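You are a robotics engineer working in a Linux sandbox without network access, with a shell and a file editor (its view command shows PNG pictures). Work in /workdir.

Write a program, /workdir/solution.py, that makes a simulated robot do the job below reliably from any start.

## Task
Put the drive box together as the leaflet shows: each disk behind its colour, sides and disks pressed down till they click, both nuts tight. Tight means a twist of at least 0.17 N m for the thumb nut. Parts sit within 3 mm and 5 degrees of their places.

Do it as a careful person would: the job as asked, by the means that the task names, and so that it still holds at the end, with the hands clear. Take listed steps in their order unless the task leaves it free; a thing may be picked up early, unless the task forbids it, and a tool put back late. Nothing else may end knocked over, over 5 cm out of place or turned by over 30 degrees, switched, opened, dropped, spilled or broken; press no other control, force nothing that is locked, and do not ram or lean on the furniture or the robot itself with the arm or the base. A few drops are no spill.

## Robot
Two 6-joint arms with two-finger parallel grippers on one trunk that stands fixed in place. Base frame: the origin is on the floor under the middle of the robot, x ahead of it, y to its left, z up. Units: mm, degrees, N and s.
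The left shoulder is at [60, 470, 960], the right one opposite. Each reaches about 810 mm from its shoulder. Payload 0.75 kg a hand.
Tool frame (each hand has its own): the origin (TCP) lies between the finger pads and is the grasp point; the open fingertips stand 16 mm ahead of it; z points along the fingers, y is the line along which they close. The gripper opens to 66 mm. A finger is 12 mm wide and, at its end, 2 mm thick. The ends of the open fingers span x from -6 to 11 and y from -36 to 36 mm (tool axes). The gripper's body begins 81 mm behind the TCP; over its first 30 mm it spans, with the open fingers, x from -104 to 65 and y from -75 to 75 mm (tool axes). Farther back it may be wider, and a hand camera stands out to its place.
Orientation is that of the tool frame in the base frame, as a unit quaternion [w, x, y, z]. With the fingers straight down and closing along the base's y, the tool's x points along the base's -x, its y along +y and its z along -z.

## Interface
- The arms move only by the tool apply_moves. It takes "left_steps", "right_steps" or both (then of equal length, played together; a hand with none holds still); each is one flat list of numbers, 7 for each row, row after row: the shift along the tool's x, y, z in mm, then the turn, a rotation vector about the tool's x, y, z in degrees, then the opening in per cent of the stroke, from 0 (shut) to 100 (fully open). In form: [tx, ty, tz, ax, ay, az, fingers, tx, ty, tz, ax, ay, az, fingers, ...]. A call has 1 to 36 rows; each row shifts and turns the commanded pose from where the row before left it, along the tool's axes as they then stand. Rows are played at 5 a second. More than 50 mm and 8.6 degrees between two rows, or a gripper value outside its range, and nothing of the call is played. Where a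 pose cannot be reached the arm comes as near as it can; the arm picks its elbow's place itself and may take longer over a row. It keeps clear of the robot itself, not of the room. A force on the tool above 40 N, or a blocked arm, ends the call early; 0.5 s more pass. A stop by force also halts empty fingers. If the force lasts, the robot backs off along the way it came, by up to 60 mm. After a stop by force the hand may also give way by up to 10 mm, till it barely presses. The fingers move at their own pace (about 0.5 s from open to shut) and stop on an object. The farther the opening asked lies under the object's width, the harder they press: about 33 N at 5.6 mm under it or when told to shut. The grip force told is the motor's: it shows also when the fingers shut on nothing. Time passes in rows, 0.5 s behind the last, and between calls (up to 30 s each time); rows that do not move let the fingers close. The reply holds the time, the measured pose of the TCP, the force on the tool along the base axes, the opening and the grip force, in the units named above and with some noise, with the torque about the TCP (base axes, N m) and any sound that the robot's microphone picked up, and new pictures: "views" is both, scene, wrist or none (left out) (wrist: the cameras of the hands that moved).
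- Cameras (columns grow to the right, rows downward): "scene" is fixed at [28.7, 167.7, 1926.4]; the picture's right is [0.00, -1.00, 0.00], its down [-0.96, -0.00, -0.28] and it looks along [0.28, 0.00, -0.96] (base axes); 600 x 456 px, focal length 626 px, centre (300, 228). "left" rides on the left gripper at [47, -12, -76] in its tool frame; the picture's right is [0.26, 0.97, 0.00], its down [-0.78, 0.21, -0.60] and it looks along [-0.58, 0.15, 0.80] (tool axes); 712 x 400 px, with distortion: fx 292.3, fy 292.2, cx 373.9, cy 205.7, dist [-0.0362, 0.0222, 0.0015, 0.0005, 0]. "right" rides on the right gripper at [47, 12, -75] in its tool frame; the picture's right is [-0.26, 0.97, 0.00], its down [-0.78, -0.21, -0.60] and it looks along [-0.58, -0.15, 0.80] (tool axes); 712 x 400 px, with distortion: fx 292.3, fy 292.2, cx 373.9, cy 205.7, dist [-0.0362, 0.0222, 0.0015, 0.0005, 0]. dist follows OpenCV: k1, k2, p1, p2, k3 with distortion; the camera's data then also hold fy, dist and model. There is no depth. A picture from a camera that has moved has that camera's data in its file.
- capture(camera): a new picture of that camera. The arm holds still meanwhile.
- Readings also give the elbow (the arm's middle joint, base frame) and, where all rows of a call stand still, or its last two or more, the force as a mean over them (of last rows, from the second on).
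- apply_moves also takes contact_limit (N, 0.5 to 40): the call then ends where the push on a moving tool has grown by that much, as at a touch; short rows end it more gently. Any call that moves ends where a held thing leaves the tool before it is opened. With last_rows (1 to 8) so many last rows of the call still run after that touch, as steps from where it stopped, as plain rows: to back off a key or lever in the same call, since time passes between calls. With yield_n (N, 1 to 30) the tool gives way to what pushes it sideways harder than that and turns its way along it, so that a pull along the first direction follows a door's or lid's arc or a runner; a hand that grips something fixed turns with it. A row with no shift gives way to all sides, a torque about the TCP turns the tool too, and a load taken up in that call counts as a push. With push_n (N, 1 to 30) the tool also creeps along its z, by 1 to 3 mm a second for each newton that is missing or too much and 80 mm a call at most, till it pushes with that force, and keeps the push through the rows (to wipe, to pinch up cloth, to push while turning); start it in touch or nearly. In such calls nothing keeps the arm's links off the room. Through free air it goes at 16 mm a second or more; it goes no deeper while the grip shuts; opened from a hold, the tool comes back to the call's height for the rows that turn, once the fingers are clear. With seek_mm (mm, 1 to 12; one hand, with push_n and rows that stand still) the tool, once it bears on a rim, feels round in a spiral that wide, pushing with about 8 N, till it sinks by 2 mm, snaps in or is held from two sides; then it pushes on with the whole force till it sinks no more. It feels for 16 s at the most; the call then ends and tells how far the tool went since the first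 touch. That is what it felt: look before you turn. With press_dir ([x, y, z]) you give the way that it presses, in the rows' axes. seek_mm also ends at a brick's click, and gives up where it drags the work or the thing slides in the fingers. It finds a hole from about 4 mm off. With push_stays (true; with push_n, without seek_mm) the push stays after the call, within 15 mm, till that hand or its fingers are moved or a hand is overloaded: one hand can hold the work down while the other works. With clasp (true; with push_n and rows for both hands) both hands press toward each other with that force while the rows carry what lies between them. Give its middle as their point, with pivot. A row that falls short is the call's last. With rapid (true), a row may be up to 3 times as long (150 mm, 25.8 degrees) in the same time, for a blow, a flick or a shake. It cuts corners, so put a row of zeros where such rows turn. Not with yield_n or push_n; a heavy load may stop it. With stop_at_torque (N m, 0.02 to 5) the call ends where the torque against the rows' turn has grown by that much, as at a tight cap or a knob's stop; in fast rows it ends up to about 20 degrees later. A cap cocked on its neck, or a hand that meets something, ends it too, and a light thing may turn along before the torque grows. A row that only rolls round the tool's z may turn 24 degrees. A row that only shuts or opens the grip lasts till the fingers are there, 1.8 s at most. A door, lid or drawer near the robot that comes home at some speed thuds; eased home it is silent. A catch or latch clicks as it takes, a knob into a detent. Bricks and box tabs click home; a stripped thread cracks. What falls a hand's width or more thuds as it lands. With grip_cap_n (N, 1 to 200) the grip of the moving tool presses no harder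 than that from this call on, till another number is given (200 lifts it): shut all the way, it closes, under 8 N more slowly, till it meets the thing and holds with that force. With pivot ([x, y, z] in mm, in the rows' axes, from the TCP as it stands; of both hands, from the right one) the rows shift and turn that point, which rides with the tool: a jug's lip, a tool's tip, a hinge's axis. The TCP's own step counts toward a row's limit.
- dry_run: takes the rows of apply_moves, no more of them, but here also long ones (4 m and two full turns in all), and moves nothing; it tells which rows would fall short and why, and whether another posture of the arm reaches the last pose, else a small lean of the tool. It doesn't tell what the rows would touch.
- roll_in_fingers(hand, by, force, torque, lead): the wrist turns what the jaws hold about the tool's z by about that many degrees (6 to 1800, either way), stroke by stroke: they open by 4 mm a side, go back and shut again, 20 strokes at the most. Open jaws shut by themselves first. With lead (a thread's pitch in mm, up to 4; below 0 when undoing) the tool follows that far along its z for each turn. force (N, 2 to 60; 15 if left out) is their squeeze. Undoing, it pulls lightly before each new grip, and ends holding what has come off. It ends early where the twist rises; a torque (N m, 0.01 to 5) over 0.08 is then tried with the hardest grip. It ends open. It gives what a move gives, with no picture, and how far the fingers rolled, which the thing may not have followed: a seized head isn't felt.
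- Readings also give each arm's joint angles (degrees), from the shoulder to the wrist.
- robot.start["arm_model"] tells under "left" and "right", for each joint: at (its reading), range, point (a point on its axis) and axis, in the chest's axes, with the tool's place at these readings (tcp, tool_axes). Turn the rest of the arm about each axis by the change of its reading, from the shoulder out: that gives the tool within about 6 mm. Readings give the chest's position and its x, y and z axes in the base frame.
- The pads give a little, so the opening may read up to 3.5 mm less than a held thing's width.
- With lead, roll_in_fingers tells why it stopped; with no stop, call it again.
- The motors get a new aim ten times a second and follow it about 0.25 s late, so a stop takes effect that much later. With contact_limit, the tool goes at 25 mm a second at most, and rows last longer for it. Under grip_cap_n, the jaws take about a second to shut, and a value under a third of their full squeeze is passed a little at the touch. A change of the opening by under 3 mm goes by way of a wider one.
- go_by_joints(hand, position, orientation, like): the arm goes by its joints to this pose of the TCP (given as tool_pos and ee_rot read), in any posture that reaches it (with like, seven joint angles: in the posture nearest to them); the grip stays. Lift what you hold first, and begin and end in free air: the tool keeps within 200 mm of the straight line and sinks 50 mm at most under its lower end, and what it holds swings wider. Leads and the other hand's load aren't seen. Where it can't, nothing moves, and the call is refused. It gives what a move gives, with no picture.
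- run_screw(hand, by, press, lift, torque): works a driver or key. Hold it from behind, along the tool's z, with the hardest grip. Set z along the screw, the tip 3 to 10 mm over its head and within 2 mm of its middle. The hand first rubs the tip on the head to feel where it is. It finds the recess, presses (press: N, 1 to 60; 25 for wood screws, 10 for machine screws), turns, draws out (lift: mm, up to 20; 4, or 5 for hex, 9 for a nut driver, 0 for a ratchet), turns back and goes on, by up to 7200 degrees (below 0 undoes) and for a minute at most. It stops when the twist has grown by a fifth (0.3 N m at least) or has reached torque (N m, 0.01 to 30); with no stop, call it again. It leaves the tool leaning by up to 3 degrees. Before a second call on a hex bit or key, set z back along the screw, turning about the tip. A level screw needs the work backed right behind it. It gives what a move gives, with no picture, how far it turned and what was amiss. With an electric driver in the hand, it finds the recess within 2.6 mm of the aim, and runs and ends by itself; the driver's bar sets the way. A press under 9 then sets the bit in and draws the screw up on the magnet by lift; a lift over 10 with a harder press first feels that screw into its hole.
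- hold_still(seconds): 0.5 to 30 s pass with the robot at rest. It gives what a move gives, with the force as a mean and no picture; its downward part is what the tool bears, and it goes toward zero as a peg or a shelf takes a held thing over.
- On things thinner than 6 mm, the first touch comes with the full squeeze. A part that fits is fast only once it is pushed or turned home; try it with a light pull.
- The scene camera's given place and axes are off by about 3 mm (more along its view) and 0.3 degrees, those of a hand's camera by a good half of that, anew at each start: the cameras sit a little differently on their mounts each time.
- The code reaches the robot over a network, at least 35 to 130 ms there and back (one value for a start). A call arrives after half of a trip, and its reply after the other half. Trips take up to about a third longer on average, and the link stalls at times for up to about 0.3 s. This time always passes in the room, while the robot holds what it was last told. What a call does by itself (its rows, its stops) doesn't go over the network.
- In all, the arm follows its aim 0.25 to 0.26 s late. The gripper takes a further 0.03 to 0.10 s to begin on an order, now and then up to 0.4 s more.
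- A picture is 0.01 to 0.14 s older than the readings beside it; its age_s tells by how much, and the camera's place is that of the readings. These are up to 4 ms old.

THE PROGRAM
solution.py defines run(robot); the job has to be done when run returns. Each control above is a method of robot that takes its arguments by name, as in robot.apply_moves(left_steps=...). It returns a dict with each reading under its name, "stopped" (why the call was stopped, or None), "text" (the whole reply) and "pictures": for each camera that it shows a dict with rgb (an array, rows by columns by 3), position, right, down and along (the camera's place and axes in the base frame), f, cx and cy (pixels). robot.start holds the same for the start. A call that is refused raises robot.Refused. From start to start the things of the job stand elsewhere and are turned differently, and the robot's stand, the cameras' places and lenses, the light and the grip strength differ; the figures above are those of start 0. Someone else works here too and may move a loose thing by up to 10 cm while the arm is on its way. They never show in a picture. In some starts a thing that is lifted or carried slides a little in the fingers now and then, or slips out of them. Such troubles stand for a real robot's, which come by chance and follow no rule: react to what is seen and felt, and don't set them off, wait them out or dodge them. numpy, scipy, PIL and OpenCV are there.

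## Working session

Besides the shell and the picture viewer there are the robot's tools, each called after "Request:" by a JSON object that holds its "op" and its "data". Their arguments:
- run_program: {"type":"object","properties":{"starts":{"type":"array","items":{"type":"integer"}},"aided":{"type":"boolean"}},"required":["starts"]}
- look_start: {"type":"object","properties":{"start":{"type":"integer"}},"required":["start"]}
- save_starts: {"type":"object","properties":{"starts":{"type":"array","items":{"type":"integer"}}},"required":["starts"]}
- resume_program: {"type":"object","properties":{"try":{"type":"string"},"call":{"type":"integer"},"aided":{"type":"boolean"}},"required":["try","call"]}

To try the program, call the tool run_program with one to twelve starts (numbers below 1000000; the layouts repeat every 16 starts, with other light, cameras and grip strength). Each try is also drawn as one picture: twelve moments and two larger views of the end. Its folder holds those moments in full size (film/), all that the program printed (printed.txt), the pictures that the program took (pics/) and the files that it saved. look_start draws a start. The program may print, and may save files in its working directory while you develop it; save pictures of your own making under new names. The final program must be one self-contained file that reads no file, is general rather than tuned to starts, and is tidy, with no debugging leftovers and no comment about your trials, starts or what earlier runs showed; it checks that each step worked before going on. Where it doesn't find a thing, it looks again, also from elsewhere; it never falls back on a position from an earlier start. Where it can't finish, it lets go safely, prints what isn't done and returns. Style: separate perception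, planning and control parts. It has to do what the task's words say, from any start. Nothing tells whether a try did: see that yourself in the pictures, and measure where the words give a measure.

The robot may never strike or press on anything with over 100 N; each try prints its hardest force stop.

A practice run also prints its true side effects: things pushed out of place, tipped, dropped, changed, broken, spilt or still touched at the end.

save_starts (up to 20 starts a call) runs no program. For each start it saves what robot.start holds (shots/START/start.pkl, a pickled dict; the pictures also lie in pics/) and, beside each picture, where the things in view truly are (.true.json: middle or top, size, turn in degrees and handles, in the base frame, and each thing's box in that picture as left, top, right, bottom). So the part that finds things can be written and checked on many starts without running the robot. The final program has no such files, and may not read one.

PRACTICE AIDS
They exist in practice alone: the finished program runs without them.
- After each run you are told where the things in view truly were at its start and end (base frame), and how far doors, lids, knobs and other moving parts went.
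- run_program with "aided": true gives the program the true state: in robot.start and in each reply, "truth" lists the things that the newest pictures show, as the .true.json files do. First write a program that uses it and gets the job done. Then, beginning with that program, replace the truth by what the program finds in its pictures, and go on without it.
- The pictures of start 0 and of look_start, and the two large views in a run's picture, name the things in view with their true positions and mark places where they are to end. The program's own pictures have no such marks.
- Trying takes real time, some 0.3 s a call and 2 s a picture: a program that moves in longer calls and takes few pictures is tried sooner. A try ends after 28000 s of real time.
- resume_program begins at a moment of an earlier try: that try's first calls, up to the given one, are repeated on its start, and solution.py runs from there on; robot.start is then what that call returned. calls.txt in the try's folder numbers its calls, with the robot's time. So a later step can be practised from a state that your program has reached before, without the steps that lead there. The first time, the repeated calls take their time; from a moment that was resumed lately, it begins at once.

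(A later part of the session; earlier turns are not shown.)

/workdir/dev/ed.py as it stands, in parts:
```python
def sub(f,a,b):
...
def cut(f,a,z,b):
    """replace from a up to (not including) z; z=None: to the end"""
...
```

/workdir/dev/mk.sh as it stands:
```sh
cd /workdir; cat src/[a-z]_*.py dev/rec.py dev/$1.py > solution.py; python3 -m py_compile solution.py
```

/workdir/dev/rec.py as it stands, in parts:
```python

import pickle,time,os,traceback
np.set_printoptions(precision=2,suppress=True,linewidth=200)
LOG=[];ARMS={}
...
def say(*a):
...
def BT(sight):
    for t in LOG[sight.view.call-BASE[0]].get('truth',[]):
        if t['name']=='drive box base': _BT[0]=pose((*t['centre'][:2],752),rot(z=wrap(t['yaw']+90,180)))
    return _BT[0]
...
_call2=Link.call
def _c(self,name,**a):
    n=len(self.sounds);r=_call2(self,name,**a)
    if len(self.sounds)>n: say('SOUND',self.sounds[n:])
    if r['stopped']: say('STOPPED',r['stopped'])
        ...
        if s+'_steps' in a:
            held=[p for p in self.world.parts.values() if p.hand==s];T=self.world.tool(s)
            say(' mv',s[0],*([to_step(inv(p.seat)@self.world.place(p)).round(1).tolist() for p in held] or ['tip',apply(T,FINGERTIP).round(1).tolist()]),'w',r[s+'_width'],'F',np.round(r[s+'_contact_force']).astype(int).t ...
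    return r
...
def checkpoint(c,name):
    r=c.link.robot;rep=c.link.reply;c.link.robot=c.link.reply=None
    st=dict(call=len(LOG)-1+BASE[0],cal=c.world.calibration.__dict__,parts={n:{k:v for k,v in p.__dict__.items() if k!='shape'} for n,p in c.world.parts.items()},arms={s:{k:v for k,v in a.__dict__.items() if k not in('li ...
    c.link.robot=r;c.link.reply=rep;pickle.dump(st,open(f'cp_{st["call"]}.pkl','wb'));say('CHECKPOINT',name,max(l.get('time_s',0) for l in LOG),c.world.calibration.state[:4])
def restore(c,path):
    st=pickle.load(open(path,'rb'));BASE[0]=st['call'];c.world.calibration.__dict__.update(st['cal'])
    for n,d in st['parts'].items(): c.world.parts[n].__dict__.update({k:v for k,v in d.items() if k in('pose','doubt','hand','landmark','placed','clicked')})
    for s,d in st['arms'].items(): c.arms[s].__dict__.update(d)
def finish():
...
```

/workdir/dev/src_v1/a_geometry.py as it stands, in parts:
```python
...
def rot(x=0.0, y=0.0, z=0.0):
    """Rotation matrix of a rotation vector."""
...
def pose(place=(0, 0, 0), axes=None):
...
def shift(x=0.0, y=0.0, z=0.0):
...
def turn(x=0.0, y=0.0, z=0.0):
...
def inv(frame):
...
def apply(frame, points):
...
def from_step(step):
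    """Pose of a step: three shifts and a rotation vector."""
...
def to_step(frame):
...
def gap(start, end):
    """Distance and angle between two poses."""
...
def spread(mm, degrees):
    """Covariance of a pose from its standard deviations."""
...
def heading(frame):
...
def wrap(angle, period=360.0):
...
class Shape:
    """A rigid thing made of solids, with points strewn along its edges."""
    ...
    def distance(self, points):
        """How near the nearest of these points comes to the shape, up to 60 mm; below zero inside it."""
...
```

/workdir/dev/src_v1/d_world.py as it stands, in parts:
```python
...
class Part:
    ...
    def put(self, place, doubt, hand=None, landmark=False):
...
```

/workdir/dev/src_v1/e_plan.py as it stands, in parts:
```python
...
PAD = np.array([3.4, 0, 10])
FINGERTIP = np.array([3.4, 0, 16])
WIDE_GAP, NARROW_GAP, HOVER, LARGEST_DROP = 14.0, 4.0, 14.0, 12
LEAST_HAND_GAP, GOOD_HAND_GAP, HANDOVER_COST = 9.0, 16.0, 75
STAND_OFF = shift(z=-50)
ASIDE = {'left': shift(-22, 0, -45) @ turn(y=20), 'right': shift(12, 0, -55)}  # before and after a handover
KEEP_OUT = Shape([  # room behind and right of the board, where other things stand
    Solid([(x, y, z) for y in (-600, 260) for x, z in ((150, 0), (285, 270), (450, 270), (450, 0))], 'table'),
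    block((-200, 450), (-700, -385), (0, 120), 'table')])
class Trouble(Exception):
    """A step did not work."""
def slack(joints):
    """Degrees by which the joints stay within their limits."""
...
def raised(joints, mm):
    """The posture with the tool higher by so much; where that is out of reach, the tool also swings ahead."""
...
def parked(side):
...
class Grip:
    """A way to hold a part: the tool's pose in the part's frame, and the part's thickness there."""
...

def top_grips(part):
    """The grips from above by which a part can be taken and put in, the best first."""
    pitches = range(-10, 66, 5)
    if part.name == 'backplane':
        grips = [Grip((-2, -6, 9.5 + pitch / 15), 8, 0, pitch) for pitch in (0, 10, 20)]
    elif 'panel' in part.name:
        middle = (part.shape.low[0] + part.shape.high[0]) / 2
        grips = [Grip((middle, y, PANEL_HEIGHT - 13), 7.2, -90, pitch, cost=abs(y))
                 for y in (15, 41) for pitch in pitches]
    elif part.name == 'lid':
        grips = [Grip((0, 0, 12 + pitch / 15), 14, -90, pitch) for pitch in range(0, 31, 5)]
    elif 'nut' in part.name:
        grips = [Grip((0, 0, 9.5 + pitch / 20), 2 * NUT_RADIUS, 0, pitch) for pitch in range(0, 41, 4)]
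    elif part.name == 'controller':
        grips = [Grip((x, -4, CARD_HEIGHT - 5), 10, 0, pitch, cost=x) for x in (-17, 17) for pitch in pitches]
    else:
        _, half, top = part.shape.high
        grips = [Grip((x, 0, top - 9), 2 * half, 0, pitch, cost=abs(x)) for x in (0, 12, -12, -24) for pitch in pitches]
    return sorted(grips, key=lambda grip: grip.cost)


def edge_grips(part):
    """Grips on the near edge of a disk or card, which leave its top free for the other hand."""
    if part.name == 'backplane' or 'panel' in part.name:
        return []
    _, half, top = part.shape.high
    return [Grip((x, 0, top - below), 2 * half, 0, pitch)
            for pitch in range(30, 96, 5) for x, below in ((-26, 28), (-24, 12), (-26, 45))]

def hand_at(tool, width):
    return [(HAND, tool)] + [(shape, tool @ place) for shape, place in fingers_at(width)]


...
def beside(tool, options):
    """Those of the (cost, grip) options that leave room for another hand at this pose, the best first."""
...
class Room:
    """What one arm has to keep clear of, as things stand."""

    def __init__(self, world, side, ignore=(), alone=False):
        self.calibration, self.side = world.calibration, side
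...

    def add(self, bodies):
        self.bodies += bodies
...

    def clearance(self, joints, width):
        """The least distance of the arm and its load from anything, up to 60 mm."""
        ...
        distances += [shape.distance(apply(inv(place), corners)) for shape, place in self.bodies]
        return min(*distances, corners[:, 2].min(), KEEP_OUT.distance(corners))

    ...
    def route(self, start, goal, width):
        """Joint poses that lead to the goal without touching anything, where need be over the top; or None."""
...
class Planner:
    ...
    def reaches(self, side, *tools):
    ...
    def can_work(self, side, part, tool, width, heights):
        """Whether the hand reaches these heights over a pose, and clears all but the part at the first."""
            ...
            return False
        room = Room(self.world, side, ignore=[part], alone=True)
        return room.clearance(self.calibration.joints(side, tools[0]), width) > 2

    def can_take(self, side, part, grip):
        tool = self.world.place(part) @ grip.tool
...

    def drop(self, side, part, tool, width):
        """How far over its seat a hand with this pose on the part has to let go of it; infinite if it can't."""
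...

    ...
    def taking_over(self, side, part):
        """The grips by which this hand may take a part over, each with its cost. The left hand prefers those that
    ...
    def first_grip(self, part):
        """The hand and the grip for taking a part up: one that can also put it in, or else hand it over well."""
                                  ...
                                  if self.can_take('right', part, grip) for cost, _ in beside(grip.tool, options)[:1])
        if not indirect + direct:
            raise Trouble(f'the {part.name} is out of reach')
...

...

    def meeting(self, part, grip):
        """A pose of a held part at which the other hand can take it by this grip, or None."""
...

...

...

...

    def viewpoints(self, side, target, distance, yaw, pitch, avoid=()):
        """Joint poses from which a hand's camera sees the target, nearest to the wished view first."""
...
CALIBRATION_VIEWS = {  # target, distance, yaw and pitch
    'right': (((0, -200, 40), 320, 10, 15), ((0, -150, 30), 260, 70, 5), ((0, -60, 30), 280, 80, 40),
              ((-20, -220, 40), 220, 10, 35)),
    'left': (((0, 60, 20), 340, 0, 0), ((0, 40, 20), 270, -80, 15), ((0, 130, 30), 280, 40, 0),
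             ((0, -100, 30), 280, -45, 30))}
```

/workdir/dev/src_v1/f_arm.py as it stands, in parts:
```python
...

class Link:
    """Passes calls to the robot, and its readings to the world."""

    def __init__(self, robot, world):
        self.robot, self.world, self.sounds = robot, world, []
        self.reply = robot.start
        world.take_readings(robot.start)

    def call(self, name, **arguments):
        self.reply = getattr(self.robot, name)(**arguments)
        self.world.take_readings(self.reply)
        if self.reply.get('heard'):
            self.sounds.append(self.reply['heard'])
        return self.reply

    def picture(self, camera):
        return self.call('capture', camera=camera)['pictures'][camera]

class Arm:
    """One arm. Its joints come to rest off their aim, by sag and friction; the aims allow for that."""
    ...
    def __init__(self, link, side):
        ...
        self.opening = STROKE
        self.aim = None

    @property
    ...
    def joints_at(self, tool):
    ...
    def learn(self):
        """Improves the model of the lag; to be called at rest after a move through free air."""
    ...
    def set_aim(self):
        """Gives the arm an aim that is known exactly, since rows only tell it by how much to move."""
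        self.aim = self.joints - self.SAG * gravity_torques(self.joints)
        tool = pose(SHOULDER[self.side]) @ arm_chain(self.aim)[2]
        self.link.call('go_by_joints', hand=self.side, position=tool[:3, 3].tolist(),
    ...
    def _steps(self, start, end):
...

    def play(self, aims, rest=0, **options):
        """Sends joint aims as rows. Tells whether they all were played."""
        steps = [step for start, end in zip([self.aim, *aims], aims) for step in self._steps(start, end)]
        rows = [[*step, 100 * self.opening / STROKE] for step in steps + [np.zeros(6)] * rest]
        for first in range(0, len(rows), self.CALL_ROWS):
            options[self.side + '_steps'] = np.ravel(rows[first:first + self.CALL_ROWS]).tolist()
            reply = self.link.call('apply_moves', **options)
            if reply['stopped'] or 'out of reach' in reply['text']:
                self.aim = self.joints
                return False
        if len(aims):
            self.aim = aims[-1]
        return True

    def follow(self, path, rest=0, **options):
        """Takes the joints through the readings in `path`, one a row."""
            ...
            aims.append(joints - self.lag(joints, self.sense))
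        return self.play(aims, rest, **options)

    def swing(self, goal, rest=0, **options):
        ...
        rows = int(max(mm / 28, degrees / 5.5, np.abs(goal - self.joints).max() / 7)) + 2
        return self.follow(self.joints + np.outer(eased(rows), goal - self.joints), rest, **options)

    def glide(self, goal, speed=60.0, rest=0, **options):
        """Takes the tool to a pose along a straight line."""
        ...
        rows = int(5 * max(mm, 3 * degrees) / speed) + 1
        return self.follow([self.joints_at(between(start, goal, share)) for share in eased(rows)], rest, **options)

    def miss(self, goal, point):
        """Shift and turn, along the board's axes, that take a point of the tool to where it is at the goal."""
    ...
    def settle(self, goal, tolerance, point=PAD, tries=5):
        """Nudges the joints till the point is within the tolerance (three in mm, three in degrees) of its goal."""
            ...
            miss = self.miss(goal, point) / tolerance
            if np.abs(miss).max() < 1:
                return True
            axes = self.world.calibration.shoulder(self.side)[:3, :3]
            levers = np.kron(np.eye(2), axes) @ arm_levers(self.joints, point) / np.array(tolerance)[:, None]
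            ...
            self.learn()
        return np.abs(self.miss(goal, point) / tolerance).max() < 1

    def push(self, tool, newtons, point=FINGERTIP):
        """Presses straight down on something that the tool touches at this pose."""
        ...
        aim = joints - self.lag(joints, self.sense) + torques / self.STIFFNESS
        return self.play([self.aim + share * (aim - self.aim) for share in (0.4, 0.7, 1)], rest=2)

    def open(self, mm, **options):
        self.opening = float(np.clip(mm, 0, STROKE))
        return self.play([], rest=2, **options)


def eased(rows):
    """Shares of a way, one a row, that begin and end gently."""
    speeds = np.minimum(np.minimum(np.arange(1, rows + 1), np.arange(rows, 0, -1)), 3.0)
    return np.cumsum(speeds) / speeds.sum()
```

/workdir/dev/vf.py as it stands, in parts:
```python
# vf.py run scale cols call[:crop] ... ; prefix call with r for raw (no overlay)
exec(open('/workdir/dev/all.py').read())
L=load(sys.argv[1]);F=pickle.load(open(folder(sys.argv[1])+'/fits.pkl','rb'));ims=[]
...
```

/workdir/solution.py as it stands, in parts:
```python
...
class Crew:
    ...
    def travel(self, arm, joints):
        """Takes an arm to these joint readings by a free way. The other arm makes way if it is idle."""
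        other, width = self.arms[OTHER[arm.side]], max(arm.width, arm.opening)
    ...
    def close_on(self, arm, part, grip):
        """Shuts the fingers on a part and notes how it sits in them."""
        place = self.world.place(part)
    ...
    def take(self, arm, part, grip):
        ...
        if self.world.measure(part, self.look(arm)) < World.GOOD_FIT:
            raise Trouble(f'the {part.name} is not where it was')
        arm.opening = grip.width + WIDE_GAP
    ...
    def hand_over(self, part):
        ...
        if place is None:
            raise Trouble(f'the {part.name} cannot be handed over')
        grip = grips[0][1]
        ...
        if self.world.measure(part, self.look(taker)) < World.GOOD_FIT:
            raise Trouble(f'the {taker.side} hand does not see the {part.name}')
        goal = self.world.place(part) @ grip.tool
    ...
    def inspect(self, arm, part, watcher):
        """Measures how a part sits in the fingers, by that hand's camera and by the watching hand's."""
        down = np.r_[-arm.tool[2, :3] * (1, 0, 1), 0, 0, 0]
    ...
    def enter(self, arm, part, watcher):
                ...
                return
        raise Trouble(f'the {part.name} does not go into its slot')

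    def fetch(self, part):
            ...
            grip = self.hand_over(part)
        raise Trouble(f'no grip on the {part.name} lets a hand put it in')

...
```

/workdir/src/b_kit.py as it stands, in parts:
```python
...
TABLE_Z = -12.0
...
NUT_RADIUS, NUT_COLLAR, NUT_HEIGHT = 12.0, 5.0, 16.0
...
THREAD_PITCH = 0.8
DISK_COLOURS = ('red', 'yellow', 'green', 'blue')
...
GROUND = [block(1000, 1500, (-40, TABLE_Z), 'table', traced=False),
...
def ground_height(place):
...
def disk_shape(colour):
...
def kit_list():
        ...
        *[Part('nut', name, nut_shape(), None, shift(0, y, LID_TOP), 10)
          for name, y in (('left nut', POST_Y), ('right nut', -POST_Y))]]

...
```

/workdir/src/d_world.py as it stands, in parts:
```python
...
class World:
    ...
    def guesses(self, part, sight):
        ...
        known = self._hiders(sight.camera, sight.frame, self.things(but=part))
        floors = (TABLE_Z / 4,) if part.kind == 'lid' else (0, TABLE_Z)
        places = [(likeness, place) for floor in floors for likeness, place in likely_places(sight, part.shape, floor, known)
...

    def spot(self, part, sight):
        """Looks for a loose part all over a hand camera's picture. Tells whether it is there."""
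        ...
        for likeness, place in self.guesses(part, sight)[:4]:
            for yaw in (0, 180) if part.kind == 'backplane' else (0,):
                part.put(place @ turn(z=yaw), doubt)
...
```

```bash
cd /workdir; python3 - <<'E'
exec(open('dev/ed.py').read())
f='src/d_world.py'
cut(f,"        floors = (TABLE_Z / 4,) if","    def spot(",'''        if part.kind == 'lid':
            places = likely_places(sight, part.shape, TABLE_Z / 4, known)
        else:
            places = [(likeness, place) for floor in (0, TABLE_Z)
                      for likeness, place in likely_places(sight, part.shape, floor, known)
                      if floor == ground_height(place)]
        twins = [other for other in self.things(but=part) if other.kind == part.kind]
        return sorted((place for place in places if all(gap(place[1], twin.pose)[0] > 20 for twin in twins)),
                      key=lambda place: -place[0])

''')
f='src/e_plan.py'
sub(f,"WIDE_GAP, NARROW_GAP, HOVER, LARGEST_DROP = 14.0, 4.0, 14.0, 12","WIDE_GAP, NARROW_GAP, LIFT, HOVER, LARGEST_DROP = 14.0, 4.0, 50.0, 14.0, 12")
sub(f,"""KEEP_OUT = Shape([  # room behind and right of the board, where other things stand
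""","""KEEP_OUT = Shape([  # the ground, and the room behind and right of the board, where other things stand
    *GROUND,
""")
cut(f,"def top_grips(part):","def hand_at(",'''def top_grips(part):
    """The grips from above by which a part can be taken and put in, the best first."""
    pitches = range(-10, 66, 5)
    _, half, top = part.shape.high
    if part.kind == 'backplane':
        grips = [Grip((-2, -6, 9.5 + pitch / 15), 8, 0, pitch) for pitch in (0, 10, 20)]
    elif part.kind == 'panel':
        grips = [Grip((part.top[0], y, top - 13), 7.2, -90, pitch, cost=y) for y in (15, 41) for pitch in pitches]
    elif part.kind == 'lid':
        grips = [Grip((0, 0, 11.5 + pitch / 15), 15, -90, pitch) for pitch in range(0, 31, 5)]
    elif part.kind == 'nut':
        grips = [Grip((0, 0, 8.6 + pitch / 15 - pitch ** 2 / 1500), 2 * NUT_RADIUS, 0, pitch) for pitch in range(0, 41, 4)]
    elif part.name == 'controller':
        grips = [Grip((x, -4, top - 5), 10, 0, pitch, cost=x) for x in (-17, 17) for pitch in pitches]
    else:
        grips = [Grip((x, 0, top - 9), 2 * half, 0, pitch, cost=abs(x)) for x in (0, 12, -12, -24) for pitch in pitches]
    return sorted(grips, key=lambda grip: grip.cost)


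def edge_grips(part):
    """Grips on the near edge of a disk or card, which leave its top free for the other hand."""
    _, half, top = part.shape.high
    return [Grip((x, 0, top - below), 2 * half, 0, pitch) for pitch in range(30, 96, 5)
            for x, below in ((-26, 28), (-24, 12), (-26, 45)) if part.kind in ('disk', 'card')]


''')
cut(f,"    def __init__(self, world, side, ignore=(), alone=False):","    def add(self",'''    def __init__(self, world, side, ignore=None, alone=False):
        self.calibration, self.side = world.calibration, side
        parts = [part for part in world.things(but=ignore) if part.kind != 'fixture']
        self.load = [(part.shape, part.pose) for part in parts if part.hand == side]
        self.bodies, self.points = [], np.vstack([world.board.shape.sparse, world.base.shape.sparse])
        self.add([(part.shape, world.place(part)) for part in parts if part.hand != side])
        self.add([] if alone else world.bodies(OTHER[side]))

''')
sub(f,"return min(*distances, corners[:, 2].min(), KEEP_OUT.distance(corners))","return min(*distances, KEEP_OUT.distance(corners))")
sub(f,"ignore=[part]","ignore=part")
cut(f,"    def can_take(self","    def drop(self",'''    def nearer_hand(self, point):
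        return min(SIDES, key=lambda side: np.linalg.norm(self.calibration.shoulder(side)[:3, 3] - point))

    def likenesses(self, side, part):
        """The poses in which a part would look just as it does, the handiest for this arm first."""
        place = part.pose[:3, 3]
        bearing = self.bearing(side, place)
        if part.kind == 'nut':
            return [pose(place, rot(z=bearing + more)) for more in (0, 25, -25, 50, -50, 90)]
        if part.kind == 'lid':
            return sorted((part.pose, part.pose @ turn(z=180)), key=lambda each: abs(wrap(heading(each) - 90 - bearing)))
        return [part.pose]

    def taking(self, side, part, grip):
        """The pose of a part, or of its likeness, at which a hand can take it by this grip; None if it can't."""
        for place in self.likenesses(side, part):
            tool = place @ grip.tool
            if (apply(tool, HAND.corners)[:, 2].min() > NUT_HEIGHT + 6
                    and self.can_work(side, part, tool, grip.width + WIDE_GAP, (0, LIFT))
                    and self.can_work(side, part, tool @ STAND_OFF, STROKE, (0,))):
                return place
        return None

    def can_take(self, side, part, grip):
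        return self.taking(side, part, grip) is not None

''')
cut(f,"        if not indirect + direct:","    def meeting(",'''        return (indirect + direct)[0][1] if indirect + direct else None

    def any_grip(self, part):
        """A hand and a grip by which a part can at least be moved to a better place."""
        for side, grip in itertools.product(SIDES, top_grips(part)):
            if self.can_take(side, part, grip):
                return side, grip
        raise Trouble(f'the {part.name} is out of reach')

    def resting_place(self, part):
        """Where the hand that holds a part can set it down: in its rack, or on a free stretch of the board."""
        side, room = part.hand, Room(self.world, part.hand, alone=True)
        ahead = heading(inv(part.pose)) + 180
        places = [pose((x, y, 0), rot(z=self.bearing(side, (x, y, 0)) - ahead + more))
                  for more in (0, 30, -30, 60, -60) for x, y in FREE_SPOTS]
        for place in [part.rack] * (part.rack is not None) + places:
            low, clear, high = (shift(z=height) @ place @ inv(part.pose) for height in (0, 10, LIFT))
            if self.reaches(side, low, high) and (
                    place is part.rack or room.clearance(self.calibration.joints(side, clear), STROKE) > 8):
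                return place
        raise Trouble(f'there is no place to set the {part.name} down')

    def pressing(self, part):
        """A hand, and its pose when its shut fingertips rest on top of a seated part."""
        top = apply(part.seat, part.top)
        side = self.nearer_hand(top)
        for pitch in range(0, 45, 5):
            tool = aimed(top, 0, pitch) @ pose(-FINGERTIP)
            if self.reaches(side, tool, shift(z=40) @ tool):
                return side, shift(z=TIP_HALF_WIDTH * np.sin(np.radians(pitch))) @ tool
        raise Trouble(f'the top of the {part.name} is out of reach')

    def turning(self, nut):
        """The hand and the grip for turning a nut on its stud, and the yaws at which a stroke begins and ends."""
        side = self.nearer_hand(nut.seat[:3, 3])
        middle = self.bearing(side, nut.seat[:3, 3])

        def stroke(grip):
            def easy(yaw):
                tool = pose(nut.seat[:3, 3], rot(z=yaw)) @ shift(z=nut.rim / 2) @ grip.tool
                return slack(self.calibration.joints(side, tool)) > 6

            return [[middle, *itertools.takewhile(easy, middle + sense * np.arange(0, 151, 5))][-1] for sense in (1, -1)]

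        grip = max(top_grips(nut), key=lambda grip: np.ptp(stroke(grip)) - 1.5 * grip.pitch)
        return side, grip, *stroke(grip)

''')
sub(f,"FINGERTIP = np.array([3.4, 0, 16])","FINGERTIP, TIP_HALF_WIDTH = np.array([3.4, 0, 16]), 4.9")
sub(f,"STAND_OFF = shift(z=-50)","FREE_SPOTS = [(-135, y) for y in (-60, -100, -140, -180, 0, 100)] + [(0, 280), (-50, 280)]\nSTAND_OFF = shift(z=-50)")

f='src/f_arm.py'
cut(f,"class Link:","    def picture(",'''class Link:
    """Passes calls to the robot and its readings to the world, and counts the latches that are heard to take."""

    def __init__(self, robot, world):
        self.robot, self.world, self.clicks = robot, world, 0
        self.reply = robot.start
        world.take_readings(robot.start)

    def call(self, name, **arguments):
        self.reply = getattr(self.robot, name)(**arguments)
        self.world.take_readings(self.reply)
        heard = str(self.reply.get('heard'))
        self.clicks += heard.count('snap') - heard.count('pop')
        return self.reply

''')
sub(f,"""        self.aim = None
""","""        self.aim, self.astray = None, True
""")
sub(f,"""        self.aim = self.joints - self.SAG * gravity_torques(self.joints)
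""","""        self.aim, self.astray = self.joints - self.SAG * gravity_torques(self.joints), False
""")
cut(f,"    def play(self","    def follow(",'''    def play(self, aims, rest=0, **options):
        """Sends joint aims as rows, and then so many rows of rest."""
        steps = [step for start, end in zip([self.aim, *aims], aims) for step in self._steps(start, end)]
        rows = [[*step, 100 * self.opening / STROKE] for step in steps + [np.zeros(6)] * rest]
        for first in range(0, len(rows), self.CALL_ROWS):
            options[self.side + '_steps'] = np.ravel(rows[first:first + self.CALL_ROWS]).tolist()
            reply = self.link.call('apply_moves', **options)
            if reply['stopped'] or 'out of reach' in reply['text']:
                self.aim, self.astray = self.joints, True
                raise Trouble(f'the {self.side} arm was stopped: {reply["stopped"] or "out of reach"}')
        if len(aims):
            self.aim = aims[-1]

''')
sub(f,"        return self.play(aims, rest, **options)","        self.play(aims, rest, **options)")
sub(f,"        return self.follow(self.joints + np","        self.follow(self.joints + np")
sub(f,"        return self.follow([self.joints_at(","        self.follow([self.joints_at(")
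sub(f,"def glide(self, goal, speed=60.0, rest=0, **options):","def glide(self, goal, speed=60.0, rest=2, **options):")
sub(f,"        return self.play([self.aim + share","        self.play([self.aim + share")
sub(f,"""        return self.play([], rest=2, **options)
""","""        self.play([], rest=2, **options)

    def twist(self):
        \"\"\"The torque (N m) about the vertical that the last joint bears against a clockwise turn.\"\"\"
        axis = arm_chain(self.joints)[2][:3, 2]
        return float(np.dot(self.link.reply[self.side + '_moment'], axis) / axis[2])
""")
sub(f,"""            if np.abs(miss).max() < 1:
                return True
""","""            if np.abs(miss).max() < 1:
                break
""")
sub(f,"""        return np.abs(self.miss(goal, point) / tolerance).max() < 1
""","")
E
cat > src/g_skills.py <<'E'


# =====================================================================================================
# Control, part 2: getting about and looking
# =====================================================================================================

LOOKOUTS = [(0, 330, 0), (-120, 330, 0), (100, 400, 0), (-130, 120, 0), (100, 0, 0), (-130, -40, 0), (0, -250, 0),
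            (-130, -330, 0), (-130, -200, 0)]


class Scout:
    """Moves both arms through free air, and looks with their cameras."""

    def __init__(self, robot):
        self.world = World()
        self.planner = Planner(self.world)
        self.link = Link(robot, self.world)
        self.arms = {side: Arm(self.link, side) for side in SIDES}

    def travel(self, arm, joints):
        """Takes an arm to these joint readings by a free way. The other arm makes way if it is idle."""
        other, width = self.arms[OTHER[arm.side]], max(arm.width, arm.opening)
        room, empty = Room(self.world, arm.side), Room(self.world, arm.side, alone=True)
        way = room.route(arm.joints, joints, width)
        crowded = not way or room.clearance(joints, width) < min(18, empty.clearance(joints, width))
        if crowded and not self.world.load(other.side) and not self.is_parked(other):
            self.take_way(other, Room(self.world, other.side).route(other.joints, parked(other.side), STROKE))
            way = Room(self.world, arm.side).route(arm.joints, joints, width)
        self.take_way(arm, way)

    @staticmethod
    def take_way(arm, way):
        if not way:
            raise Trouble(f'there is no free way for the {arm.side} arm')
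        for stop in way:
            arm.swing(stop, rest=3 * (stop is way[-1]))
        arm.learn()

    @staticmethod
    def is_parked(arm):
        return np.abs(arm.joints - parked(arm.side)).max() < 5

    def park(self, *arms):
        for arm in arms or self.arms.values():
            if not self.is_parked(arm):
                self.travel(arm, parked(arm.side))

    def look(self, arm):
        return self.world.see(arm.side, self.link.picture(arm.side))

    def take_viewpoint(self, arm, *wish, avoid=()):
        """Brings a hand's camera near to a wished view. Tells whether it could."""
        arm.opening = STROKE
        for joints in itertools.islice(self.planner.viewpoints(arm.side, *wish, avoid), 4):
            if Room(self.world, arm.side).route(arm.joints, joints, STROKE):
                self.travel(arm, joints)
                return True
        return False

    def sights(self, target, distance, angles=((0, 0),)):
        """Looks at a point with the nearer hand, from each of these angles (swing from its bearing, and pitch)."""
        arm = self.arms[self.planner.nearer_hand(target)]
        self.park(self.arms[OTHER[arm.side]])
        for swing, pitch in angles:
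            if self.take_viewpoint(arm, target, distance, self.planner.bearing(arm.side, target) + swing, pitch):
                yield self.look(arm)

    def get_ready(self):
        """Finds the board, and calibrates both arms by it."""
        for arm in self.arms.values():
            arm.set_aim()
            arm.swing(parked(arm.side), rest=2)
        if not any(self.world.find_board(self.link.picture('scene')) for _ in range(3)):
            raise Trouble('the job board is not to be seen')
        for side, wishes in CALIBRATION_VIEWS.items():
            self.park(self.arms[OTHER[side]])
            scores = []
            for wish in wishes:
                if self.take_viewpoint(self.arms[side], *wish):
                    picture = self.link.picture(side)
                    self.world.see_fingers(side, picture)
                    scores.append(self.world.see(side, picture).score)
            if np.count_nonzero(scores) < 2:
                raise Trouble(f'the {side} hand does not see the job board')

    def read_colours(self, read, target, angles):
        if not any(read(sight) for sight in self.sights(target, 220, angles)):
            raise Trouble('the colours cannot be told apart')

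    def find(self, part):
        """Finds a part that no hand holds."""
        last = part.pose
        places = [place for place in (part.rack, part.seat) if last is not None and place is not None]
        for place in sorted(places, key=lambda place: gap(place, last)[0]):
            if gap(place, last)[0] < 150 and self.find_at(part, place):
                return
        part.put(None, part.doubt)
        if part.kind not in ('backplane', 'lid', 'nut') or not self.find_loose(part):
            raise Trouble(f'the {part.name} is nowhere that it could be taken from')

    def find_at(self, part, place):
        part.put(place, spread((1.5, 1.5, 3), 3))
        return any(self.world.measure(part, sight) > 0.6
                   for sight in self.sights(apply(place, part.top), 200, ((0, 20), (30, 35))))

    def find_loose(self, part):
        """Looks from close by where the scene camera seems to show a part, and then all over the place."""
        twins = [other for other in self.world.of_kind(part.kind) if other is not part and not other.in_box]
        for twin in twins:
            twin.put(None, twin.doubt)
        self.park()
        guesses = self.world.guesses(part, self.world.overview(self.link.picture('scene')))
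        targets = [place[:3, 3] for likeness, place in guesses[:4] if likeness > 1.0]
        for target in targets + LOOKOUTS[::1 if part.kind == 'lid' else -1]:
            for sight in self.sights(target, 260 if part.kind == 'lid' else 180):
                if self.world.spot(part, sight):
                    for twin in twins:
                        self.world.spot(twin, sight)
                    return True
        return False


# =====================================================================================================
# Control, part 3: handling the parts
# =====================================================================================================

SEARCH = [(0, 0), (0, 0), (0.5, 0.3), (-0.5, -0.3), (0, 0), (0.3, -0.6), (-0.3, 0.6), (0, 0),
          (1, 0), (-1, 0), (0, 1), (0, -1)]
PUSHES = (5, 10, 16, 22, 27)
GRASP_TOLERANCE = (1, 1, 1.5, 1, 1, 1)
SEATED = 2.0
FULL_GRIP, NUT_GRIP, TIGHT, MOST_TURNS = 200, 12, 0.25, 14


class Fitter(Scout):
    """Takes parts up and puts them into the box."""

    def close_on(self, arm, part, grip):
        """Shuts the fingers on a part and notes how it sits in them."""
        place = self.world.place(part)
        self.shut(arm, part, grip, FULL_GRIP)
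        x, _, z, _, swing, _ = to_step(inv(arm.tool @ pose(PAD)) @ place @ grip.tool @ pose(PAD))
        held = pose(PAD) @ from_step([x, 0, z, 0, swing, 0]) @ pose(-PAD) @ inv(grip.tool)
        part.put(held, seen_as(pose(-PAD) @ held, spread((0.5, 0.3, 0.5), (1, 0.5, 0.7))), arm.side)

    @staticmethod
    def shut(arm, part, grip, newtons):
        arm.open(0, grip_cap_n=newtons)
        if not max(grip.width - 4.5, 0.3) < arm.width < grip.width + 2:
            arm.open(grip.width + WIDE_GAP)
            raise Trouble(f'the fingers missed the {part.name}')

    def take(self, part, side, grip):
        arm = self.arms[side]
        part.put(self.planner.taking(side, part, grip), part.doubt + spread(1, 1))
        arm.opening = STROKE
        self.travel(arm, arm.joints_at(part.pose @ grip.tool @ STAND_OFF))
        if self.world.measure(part, self.look(arm)) < World.GOOD_FIT:
            raise Trouble(f'the {part.name} is not where it was')
        arm.opening = grip.width + WIDE_GAP
        goal = part.pose @ grip.tool
        arm.glide(goal @ shift(z=-28))
        arm.learn()
        arm.glide(goal, 30)
        arm.settle(goal, GRASP_TOLERANCE)
        self.close_on(arm, part, grip)
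        arm.glide(shift(z=LIFT) @ goal, 30)
        arm.learn()

    def set_down(self, part):
        """Puts a held part into its rack or onto the board."""
        arm, place = self.arms[part.hand], self.planner.resting_place(part)
        tool = place @ inv(part.pose)
        self.travel(arm, arm.joints_at(shift(z=LIFT) @ tool))
        self.inspect(part)
        arm.glide(place @ inv(part.pose), 25)
        self.let_go(part, place, WIDE_GAP, LIFT)

    def let_go(self, part, place, room, rise):
        arm = self.arms[part.hand]
        away = shift(z=rise) @ place @ inv(part.pose)
        arm.open(arm.width + room)
        part.put(place, spread((0.7, 0.7, 0.5), 1))
        arm.glide(away, 40)

    def hand_over(self, part):
        """Passes a part to the other hand."""
        giver, taker = self.arms[part.hand], self.arms[OTHER[part.hand]]
        grips = beside(inv(part.pose), self.planner.taking_over(taker.side, part))
        place = self.planner.meeting(part, grips[0][1]) if grips else None
        if place is None:
            raise Trouble(f'the {part.name} cannot be handed over')
        grip = grips[0][1]
        self.travel(giver, giver.joints_at(place @ inv(part.pose)))
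        taker.opening = STROKE
        self.travel(taker, taker.joints_at(self.world.place(part) @ grip.tool @ ASIDE[taker.side]))
        self.inspect(part)
        part.doubt = part.doubt + spread(1.5, 0.7)
        if self.world.measure(part, self.look(taker)) < World.GOOD_FIT:
            raise Trouble(f'the {taker.side} hand does not see the {part.name}')
        goal = self.world.place(part) @ grip.tool
        taker.opening = grip.width + WIDE_GAP
        taker.glide(goal, 35)
        taker.settle(goal, GRASP_TOLERANCE)
        try:
            self.close_on(taker, part, grip)
        finally:
            free = self.arms[OTHER[part.hand]]
            free.open(grip.width + WIDE_GAP + 6)
            free.glide(free.tool @ ASIDE[free.side])

    def inspect(self, part, watcher=None):
        """Measures how a part sits in the fingers, by that hand's camera and by the watching hand's."""
        arm = self.arms[part.hand]
        down = np.r_[-arm.tool[2, :3] * (1, 0, 1), 0, 0, 0]
        slide = spread((1.2, 0.05, 1.2), (0.2, 3, 0.2)) + 4 ** 2 * np.outer(down, down)
        part.doubt = part.doubt + seen_as(pose(-PAD) @ part.pose, slide)
        sights = [self.look(each) for each in (watcher, arm) if each]
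        return max(self.world.measure(part, sight) for sight in sights)

    def height(self, part):
        return (inv(part.seat) @ self.world.place(part))[2, 3]

    def fetch(self, part):
        """Takes a part up; if no hand could put it in from there, it is first moved to a handier place."""
        if part.pose is None:
            self.find(part)
        if part.kind == 'nut':
            stud = part.seat[:3, 3]
            part.seat = pose(stud, rot(z=self.planner.bearing(self.planner.nearer_hand(stud), stud)))
        plan = self.planner.first_grip(part)
        if not plan:
            self.take(part, *self.planner.any_grip(part))
            self.set_down(part)
            plan = self.planner.first_grip(part)
        if not plan:
            raise Trouble(f'the {part.name} cannot be brought to its seat')
        self.take(part, *plan)

    def regrip(self, part):
        """Passes a part from hand to hand till one can put it in. Tells how far over its seat that one must let go."""
        for _ in range(5):
            drop = self.planner.drop(part.hand, part, inv(part.pose), self.arms[part.hand].width + 1)
            if drop < np.inf:
                return drop
            self.hand_over(part)
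        raise Trouble(f'no grip on the {part.name} lets a hand put it in')

    def enter(self, part, watcher):
        """Gets the foot of a held part into its slot, or onto its studs."""
        arm = self.arms[part.hand]
        depth, enough, play = {'lid': (13, 10, 0.5), 'nut': (5, 2.5, 0.35)}.get(
            part.kind, (min(part.rim, 8), min(part.rim, 8) / 2, 0.5))
        for count, (x, y) in enumerate(SEARCH):
            arm.glide(over_seat(part, part.rim + (10 if count == 0 else 4)), 30)
            arm.learn()
            if count % 4 == 0 or part.kind in ('lid', 'nut'):
                self.inspect(part, watcher)
            hover = shift(x, y) @ over_seat(part, part.rim + 3)
            arm.glide(hover, 20)
            arm.settle(hover, (play, play, 1.6, 0.6, 0.6, 2 if part.kind == 'nut' else 0.3), part.pose[:3, 3], 7)
            arm.glide(shift(z=-3 - depth) @ hover, 12, rest=3)
            if self.height(part) < part.rim - enough:
                return
        raise Trouble(f'the {part.name} does not go in')

    def put_in(self, part):
        """Lowers a held part into its seat and lets go. Tells whether it was felt to be down."""
        drop = self.regrip(part)
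        arm, watcher = self.arms[part.hand], self.arms[OTHER[part.hand]]
        self.travel(arm, raised(arm.joints_at(over_seat(part, part.rim + HOVER)), 22))
        view = apply(part.seat, (0, 0, part.rim + 15)), 280, 50 if arm.side == 'left' else -70, 30
        if part.kind == 'nut':
            view = view[0], 220, view[2], 48
        way_in = self.world.calibration.bodies(arm.side, arm.joints_at(over_seat(part, 0)), STROKE)
        self.take_viewpoint(watcher, *view, avoid=way_in)
        self.inspect(part, watcher)
        clicks = self.link.clicks
        self.enter(part, watcher)
        if part.rim > 20:
            arm.glide(over_seat(part, part.rim - 30), 30)
            arm.glide(over_seat(part, max(drop, 6)), 40)
        if part.kind == 'nut':
            self.let_go(part, shift(z=self.height(part)) @ part.seat, WIDE_GAP, 35)
            return False
        arm.glide(over_seat(part, drop), 15)
        if part.latches and not drop:
            self.push_home(arm, over_seat(part, 0), clicks, PUSHES)
        down = self.height(part) < SEATED
        self.let_go(part, part.seat, NARROW_GAP + 1, drop + 35)
        return down

    def push_home(self, arm, tool, clicks, pushes):
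        """Pushes ever harder till one more latch has clicked. Tells how far over this pose the tool stayed."""
        for newtons in pushes:
            if self.link.clicks <= clicks:
                arm.push(tool, newtons)
        height = -arm.miss(tool, FINGERTIP)[2]
        arm.push(tool, 0)
        return height

    def press(self, part):
        """Presses a part down with the shut fingertips, and checks by their height that it is in its seat."""
        side, tool = self.planner.pressing(part)
        arm = self.arms[side]
        arm.opening = 0
        self.travel(arm, arm.joints_at(shift(z=30) @ tool))
        arm.glide(shift(z=11) @ tool, 30)
        arm.settle(shift(z=11) @ tool, (1, 1, 2, 2, 2, 2))
        height = self.push_home(arm, tool, self.link.clicks, PUSHES if part.latches else PUSHES[:1])
        arm.glide(shift(z=40) @ tool)
        if height > SEATED + 1:
            raise Trouble(f'the {part.name} stays {height:.0f} mm over its seat')

    def latch_all(self):
        """Presses the sides and disks in the box, the latest first, till each is known to have clicked."""
        parts = [part for part in self.world.parts if part.latches and part.in_box]
        for part in parts[::-1]:
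            if self.link.clicks < len(parts):
                self.press(part)
        if self.link.clicks < len(parts):
            print('A click was not heard, though all sides and disks have been pressed down.')
        self.link.clicks = len(parts)

    def screw_down(self, nut):
        """Turns a nut down its stud, stroke by stroke, till it is tight."""
        side, grip, first, last = self.planner.turning(nut)
        arm, height = self.arms[side], self.height(nut)
        yaws = np.linspace(first, last, int((first - last) / 8) + 2)

        def tool_at(yaw, lift=0.0):
            return pose(nut.seat[:3, 3] + (0, 0, height + 2 + lift), rot(z=yaw)) @ grip.tool

        self.park(self.arms[OTHER[side]])
        arm.opening = STROKE
        self.travel(arm, arm.joints_at(tool_at((first + last) / 2, 25)))
        self.look(arm)
        arm.opening = grip.width + WIDE_GAP
        arm.glide(tool_at((first + last) / 2), 30)
        back = yaws[len(yaws) // 2::-1]
        for _ in range(int(360 * MOST_TURNS / (first - last))):
            arm.follow([arm.joints_at(tool_at(yaw)) for yaw in back], rest=2)
            arm.settle(tool_at(first), (1, 1, 1.5, 1.5, 1.5, 3), tries=2)
            self.shut(arm, nut, grip, NUT_GRIP)
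            lead = THREAD_PITCH / 360 * (first - yaws)
            arm.follow([arm.joints_at(tool_at(yaw, -1 - sink)) for yaw, sink in zip(yaws, lead)])
            twist = arm.twist()
            arm.open(grip.width + WIDE_GAP)
            height, back = max(height - lead[-1], 0), yaws[::-1]
            if twist > TIGHT:
                nut.put(nut.seat, spread((0.3, 0.3, 2), 0.5))
                arm.follow([arm.joints_at(tool_at(yaw)) for yaw in back[:len(yaws) // 2]])
                arm.glide(tool_at((first + last) / 2, 25), 40)
                return
        raise Trouble(f'the {nut.name} does not get tight')

    def install(self, part):
        """Brings a part from wherever it is to its seat, and makes sure that it is fast there."""
        if not part.hand and not part.in_box:
            self.fetch(part)
        down = self.put_in(part) if part.hand else False
        if part.kind == 'nut':
            self.screw_down(part)
        elif not part.latches and not down:
            self.press(part)
        if part.kind not in ('lid', 'nut'):
            self.latch_all()
        for arm in self.arms.values():
            if not self.is_parked(arm):
                arm.open(STROKE)
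                self.world.measure(part, self.look(arm))
        part.landmark = True
E
python3 - <<'E'
exec(open('/workdir/dev/ed.py').read())
sub('src/e_plan.py',"def hand_at(tool, width):",'''def over_seat(part, height):
    """The tool's pose when it holds a part so high over its seat."""
    return shift(z=height) @ part.seat @ inv(part.pose)


def hand_at(tool, width):''')
f='dev/rec.py'
sub(f,"""    n=len(self.sounds);r=_call2(self,name,**a)
    if len(self.sounds)>n: say('SOUND',self.sounds[n:])""","""    r=_call2(self,name,**a)
    if r.get('heard'): say('SOUND',r['heard'])""")
sub(f,"self.world.parts.values() if p.hand==s","self.world.parts if p.hand==s")
sub(f,"'Mz',r[s+'_moment'][2])","'Mz',r[s+'_moment'][2],'tw',round(float(np.dot(r[s+'_moment'],T[:3,2])/T[2,2]),2),'g',r[s+'_grip_force'])")
sub(f,"parts={n:{k:v for k,v in p.__dict__.items() if k!='shape'} for n,p in c.world.parts.items()}","clicks=c.link.clicks,parts={p.name:{k:v for k,v in p.__dict__.items() if k!='shape'} for p in c.world.parts}")
sub(f,"""    for n,d in st['parts'].items(): c.world.parts[n].__dict__.update({k:v for k,v in d.items() if k in('pose','doubt','hand','landmark','placed','clicked')})""",
"""    c.link.clicks=st.get('clicks',6);c.world.parts[2].shape=panel_shape(1,'white',DISK_COLOURS)
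    for p,(n,d) in zip(c.world.parts,st['parts'].items()):
        p.__dict__.update({k:v for k,v in d.items() if k in('pose','doubt','hand','landmark','name','rack') or k=='seat' and p.kind=='nut'})
        if p.kind=='disk': p.shape=disk_shape(n.split()[0])""")
E
cat > dev/e10.py <<'E'

def run(robot):
    global NUT_GRIP,TIGHT
    LOG.append(dict(robot.start));c=Fitter(robot);W=c.world;P=c.planner
    try:
        restore(c,'/workdir/runs/011_start0/cp_346.pkl');c.link.call('hold_still',seconds=.5)
        for p in W.parts[3:10]: p.pose=p.seat
        NUT_GRIP,TIGHT=10,.13
        for p in W.parts[10:12]:
            c.install(p);checkpoint(c,p.name+' in')
    except Trouble as e: print(e)
    except Exception: traceback.print_exc()
    finally: finish()
E
cat > dev/mock.py <<'E'
# kinematic mock: perfect arms, no vision; reports planning failures and the least clearance
exec(open('/workdir/dev/all.py').read())
class R: start={};Refused=KeyError
STAT=dict(rows=0,calls=0,low=[],turn=0)
def _play(self,aims,rest=0,**o):
    W=self.world;STAT['calls']+=1;STAT['rows']+=len(aims)+rest
    room=Room(W,self.side,ignore=CUR[0])
    W.width[self.side]=self.opening if self.opening else (W.width[self.side] if W.load(self.side) else GW[0])
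    for q in aims:
        if slack(q)<-3: STAT['low'].append(('LIMIT',self.side,q.round()))
        c=room.clearance(q,W.width[self.side])
        if c<1.9: STAT['low'].append((self.side,round(c,1),[f'{f.name}:{f.lineno}' for f in __import__('traceback').extract_stack() if 'g_sk' in f.filename or 'h_job' in f.filename][-2:]))
        W.joints[self.side]=q
    self.aim=W.joints[self.side]
CUR=[None];GW=[0.]
Arm.play=_play;Arm.lag=lambda s,j,x:np.zeros(6);Arm.learn=Arm.set_aim=lambda s:None
def _push(s,tool,n,*a,**k): s.link.clicks+=bool(n and CUR[0].latches);s.play([s.joints_at(tool)])
Arm.push=_push
def _tw(s): STAT['turn']+=1;return .3*(STAT['turn']%8>3)
Arm.twist=_tw
_sh=Fitter.shut
def sh(arm,part,grip,*a,**k): GW[0]=grip.width-1;_sh(arm,part,grip,*a,**k);GW[0]=grip.width-1 if part.kind=='nut' else 0
Fitter.shut=staticmethod(sh)
Link.picture=lambda s,c:None;World.see=lambda s,*a:Sight(a[0],None,None,1.);World.measure=lambda s,*a:1.;World.see_fingers=lambda *a:True
World.overview=lambda s,*a:Sight('scene',None,None,1.)
name_colours=lambda sight,pts:DISK_COLOURS if pts[0][1]>0 else ('yellow','blue','red','green')
LOOSE={}
World.guesses=lambda s,p,x:[(2,LOOSE[p.name])]
def _spot(s,p,x): p.put(LOOSE[p.name],p.doubt);return True
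World.spot=_spot
def crew(bx,by):
    c=Fitter(R);W=c.world;W.calibration.set_board(shift(bx,by,752));World.find_board=lambda *a:True
    for s in SIDES: W.joints[s]=parked(s);W.width[s]=66
    return c
def layout(k):
    import json
    T=json.load(open(glob.glob(f'/workdir/shots/{k}/pics/*scene.true.json')[0]));T=T if isinstance(T,list) else T.get('things',T)
    b=np.array([t for t in T if t['name']=='drive box base'][0]['centre'][:2]+[752])
    for n,t in zip(('left nut','right nut'),[t for t in T if 'nut' in t['name']]): LOOSE[n]=pose((t['centre']-b)*(1,1,0))
    for t in T:
        if 'lid' in t['name']: LOOSE['lid']=pose((t['centre']-b)-(0,0,10),rot(z=t['yaw']+90))
    return crew(*b[:2])
E
cat > t2.py <<'E'
exec(open('dev/mock.py').read())
for k in map(int,sys.argv[2:]):
    c=layout(k);W=c.world;c.get_ready();W.read_disks(None);print('==',k,W.calibration.state[:2]);t=time.time()
    for i in range(13):
        if i==3: W.read_swatches(None)
        p=CUR[0]=W.parts[i];STAT['low']=[]
        if i<int(sys.argv[1]): p.put(p.seat,p.doubt);c.link.clicks+=p.latches;continue
        try: c.install(p)
        except Trouble as e: print(p.name,'TROUBLE',e);p.put(p.seat,p.doubt)
        if p.kind=='nut': s,g,a,b=c.planner.turning(p);print(p.name,s,g.pitch,a-b)
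        if STAT['low']: print(p.name,STAT['low'][:3])
    print(STAT['calls'],STAT['rows']/5,round(time.time()-t));STAT.update(rows=0,calls=0)
E
python3 t2.py 10 0 1 2 5 6 8 11 13
```

```text
== 0 [420. 225.]
left nut left 0 300.0
right nut left 0 300.0
93 226.0 8
== 1 [420. 125.]
left nut left 0 300.0
right nut left 0 300.0
81 183.4 9
== 2 [470. 125.]
left nut left 0 300.0
right nut left 24 140.0
98 245.8 11
== 5 [520. 125.]
left nut left 0 300.0
right nut left 32 110.0
83 177.8 11
== 6 [420. 125.]
left nut left 0 300.0
right nut left 0 300.0
98 249.8 13
== 8 [520. 175.]
left nut left 0 300.0
right nut left 20 130.0
81 171.6 7
== 11 [370. 125.]
left nut left 0 300.0
right nut left 0 300.0
98 251.2 13
== 13 [470. 225.]
left nut left 0 300.0
right nut left 0 300.0
81 178.4 8
```

```bash
cd /workdir; sh dev/mk.sh e10; (python3 t2.py 0 0 5 8 11 > /tmp/t2.txt 2>&1 &)
```

```text
(no output)
```

Request:
{"op": "resume_program", "data": {"try": "011_start0", "call": 346, "aided": true}}

```text
start 0: the program ran to its end; ended at 731 s after 44 calls; force stops 0; side effects: none; picture: runs/015_start0/film.png
truly, at the start (base frame, mm): backplane board middle [300.0, 225.0, 764.0], turned -90.0 degrees; fan cassette middle [380.0, -61.0, 802.0], turned -90.0 degrees; dust filter middle [380.0, -1.0, 802.0], turned -90.0 degrees; controller card middle [380.0, 53.0, 802.0], turned -90.0 degrees; drive box lid middle [415.0, 505.0, 762.0], turned 0.0 degrees; front side panel middle [415.0, 427.0, 807.0], turned 0.0 degrees; rear side panel middle [415.0, 378.0, 807.0], turned 0.0 degrees; red disk drive middle [500.0, -19.0, 805.0], turned -90.0 degrees; yellow disk drive middle [500.0, 65.0, 805.0], turned -90.0 degrees; green disk drive middle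 [500.0, -61.0, 805.0], turned -90.0 degrees; blue disk drive middle [500.0, 23.0, 805.0], turned -90.0 degrees; thumb nut middle [310.0, 68.0, 760.0], turned -86.0 degrees; thumb nut middle [290.0, -20.0, 760.0], turned -90.0 degrees; drive box base middle [420.0, 225.0, 821.0], turned -90.0 degrees; blue job board middle [405.0, 225.0, 762.0], turned -90.0 degrees
truly, at the end (base frame, mm): fan cassette middle [421.0, 148.0, 824.0], turned -90.0 degrees; drive box lid middle [420.0, 225.0, 887.0], turned -90.0 degrees; front side panel middle [385.0, 225.0, 821.0], turned -90.0 degrees; rear side panel middle [455.0, 225.0, 821.0], turned -90.0 degrees; thumb nut middle [323.0, -18.0, 760.0], turned -62.0 degrees; thumb nut middle [290.0, -20.0, 760.0], turned -90.0 degrees; blue job board middle [405.0, 225.0, 762.0], turned -90.0 degrees; drive box base middle [420.0, 225.0, 821.0], turned -90.0 degrees; drive box leaflet middle [706.0, 116.0, 873.0], turned -85.0 degrees
the left nut is not where it was
```

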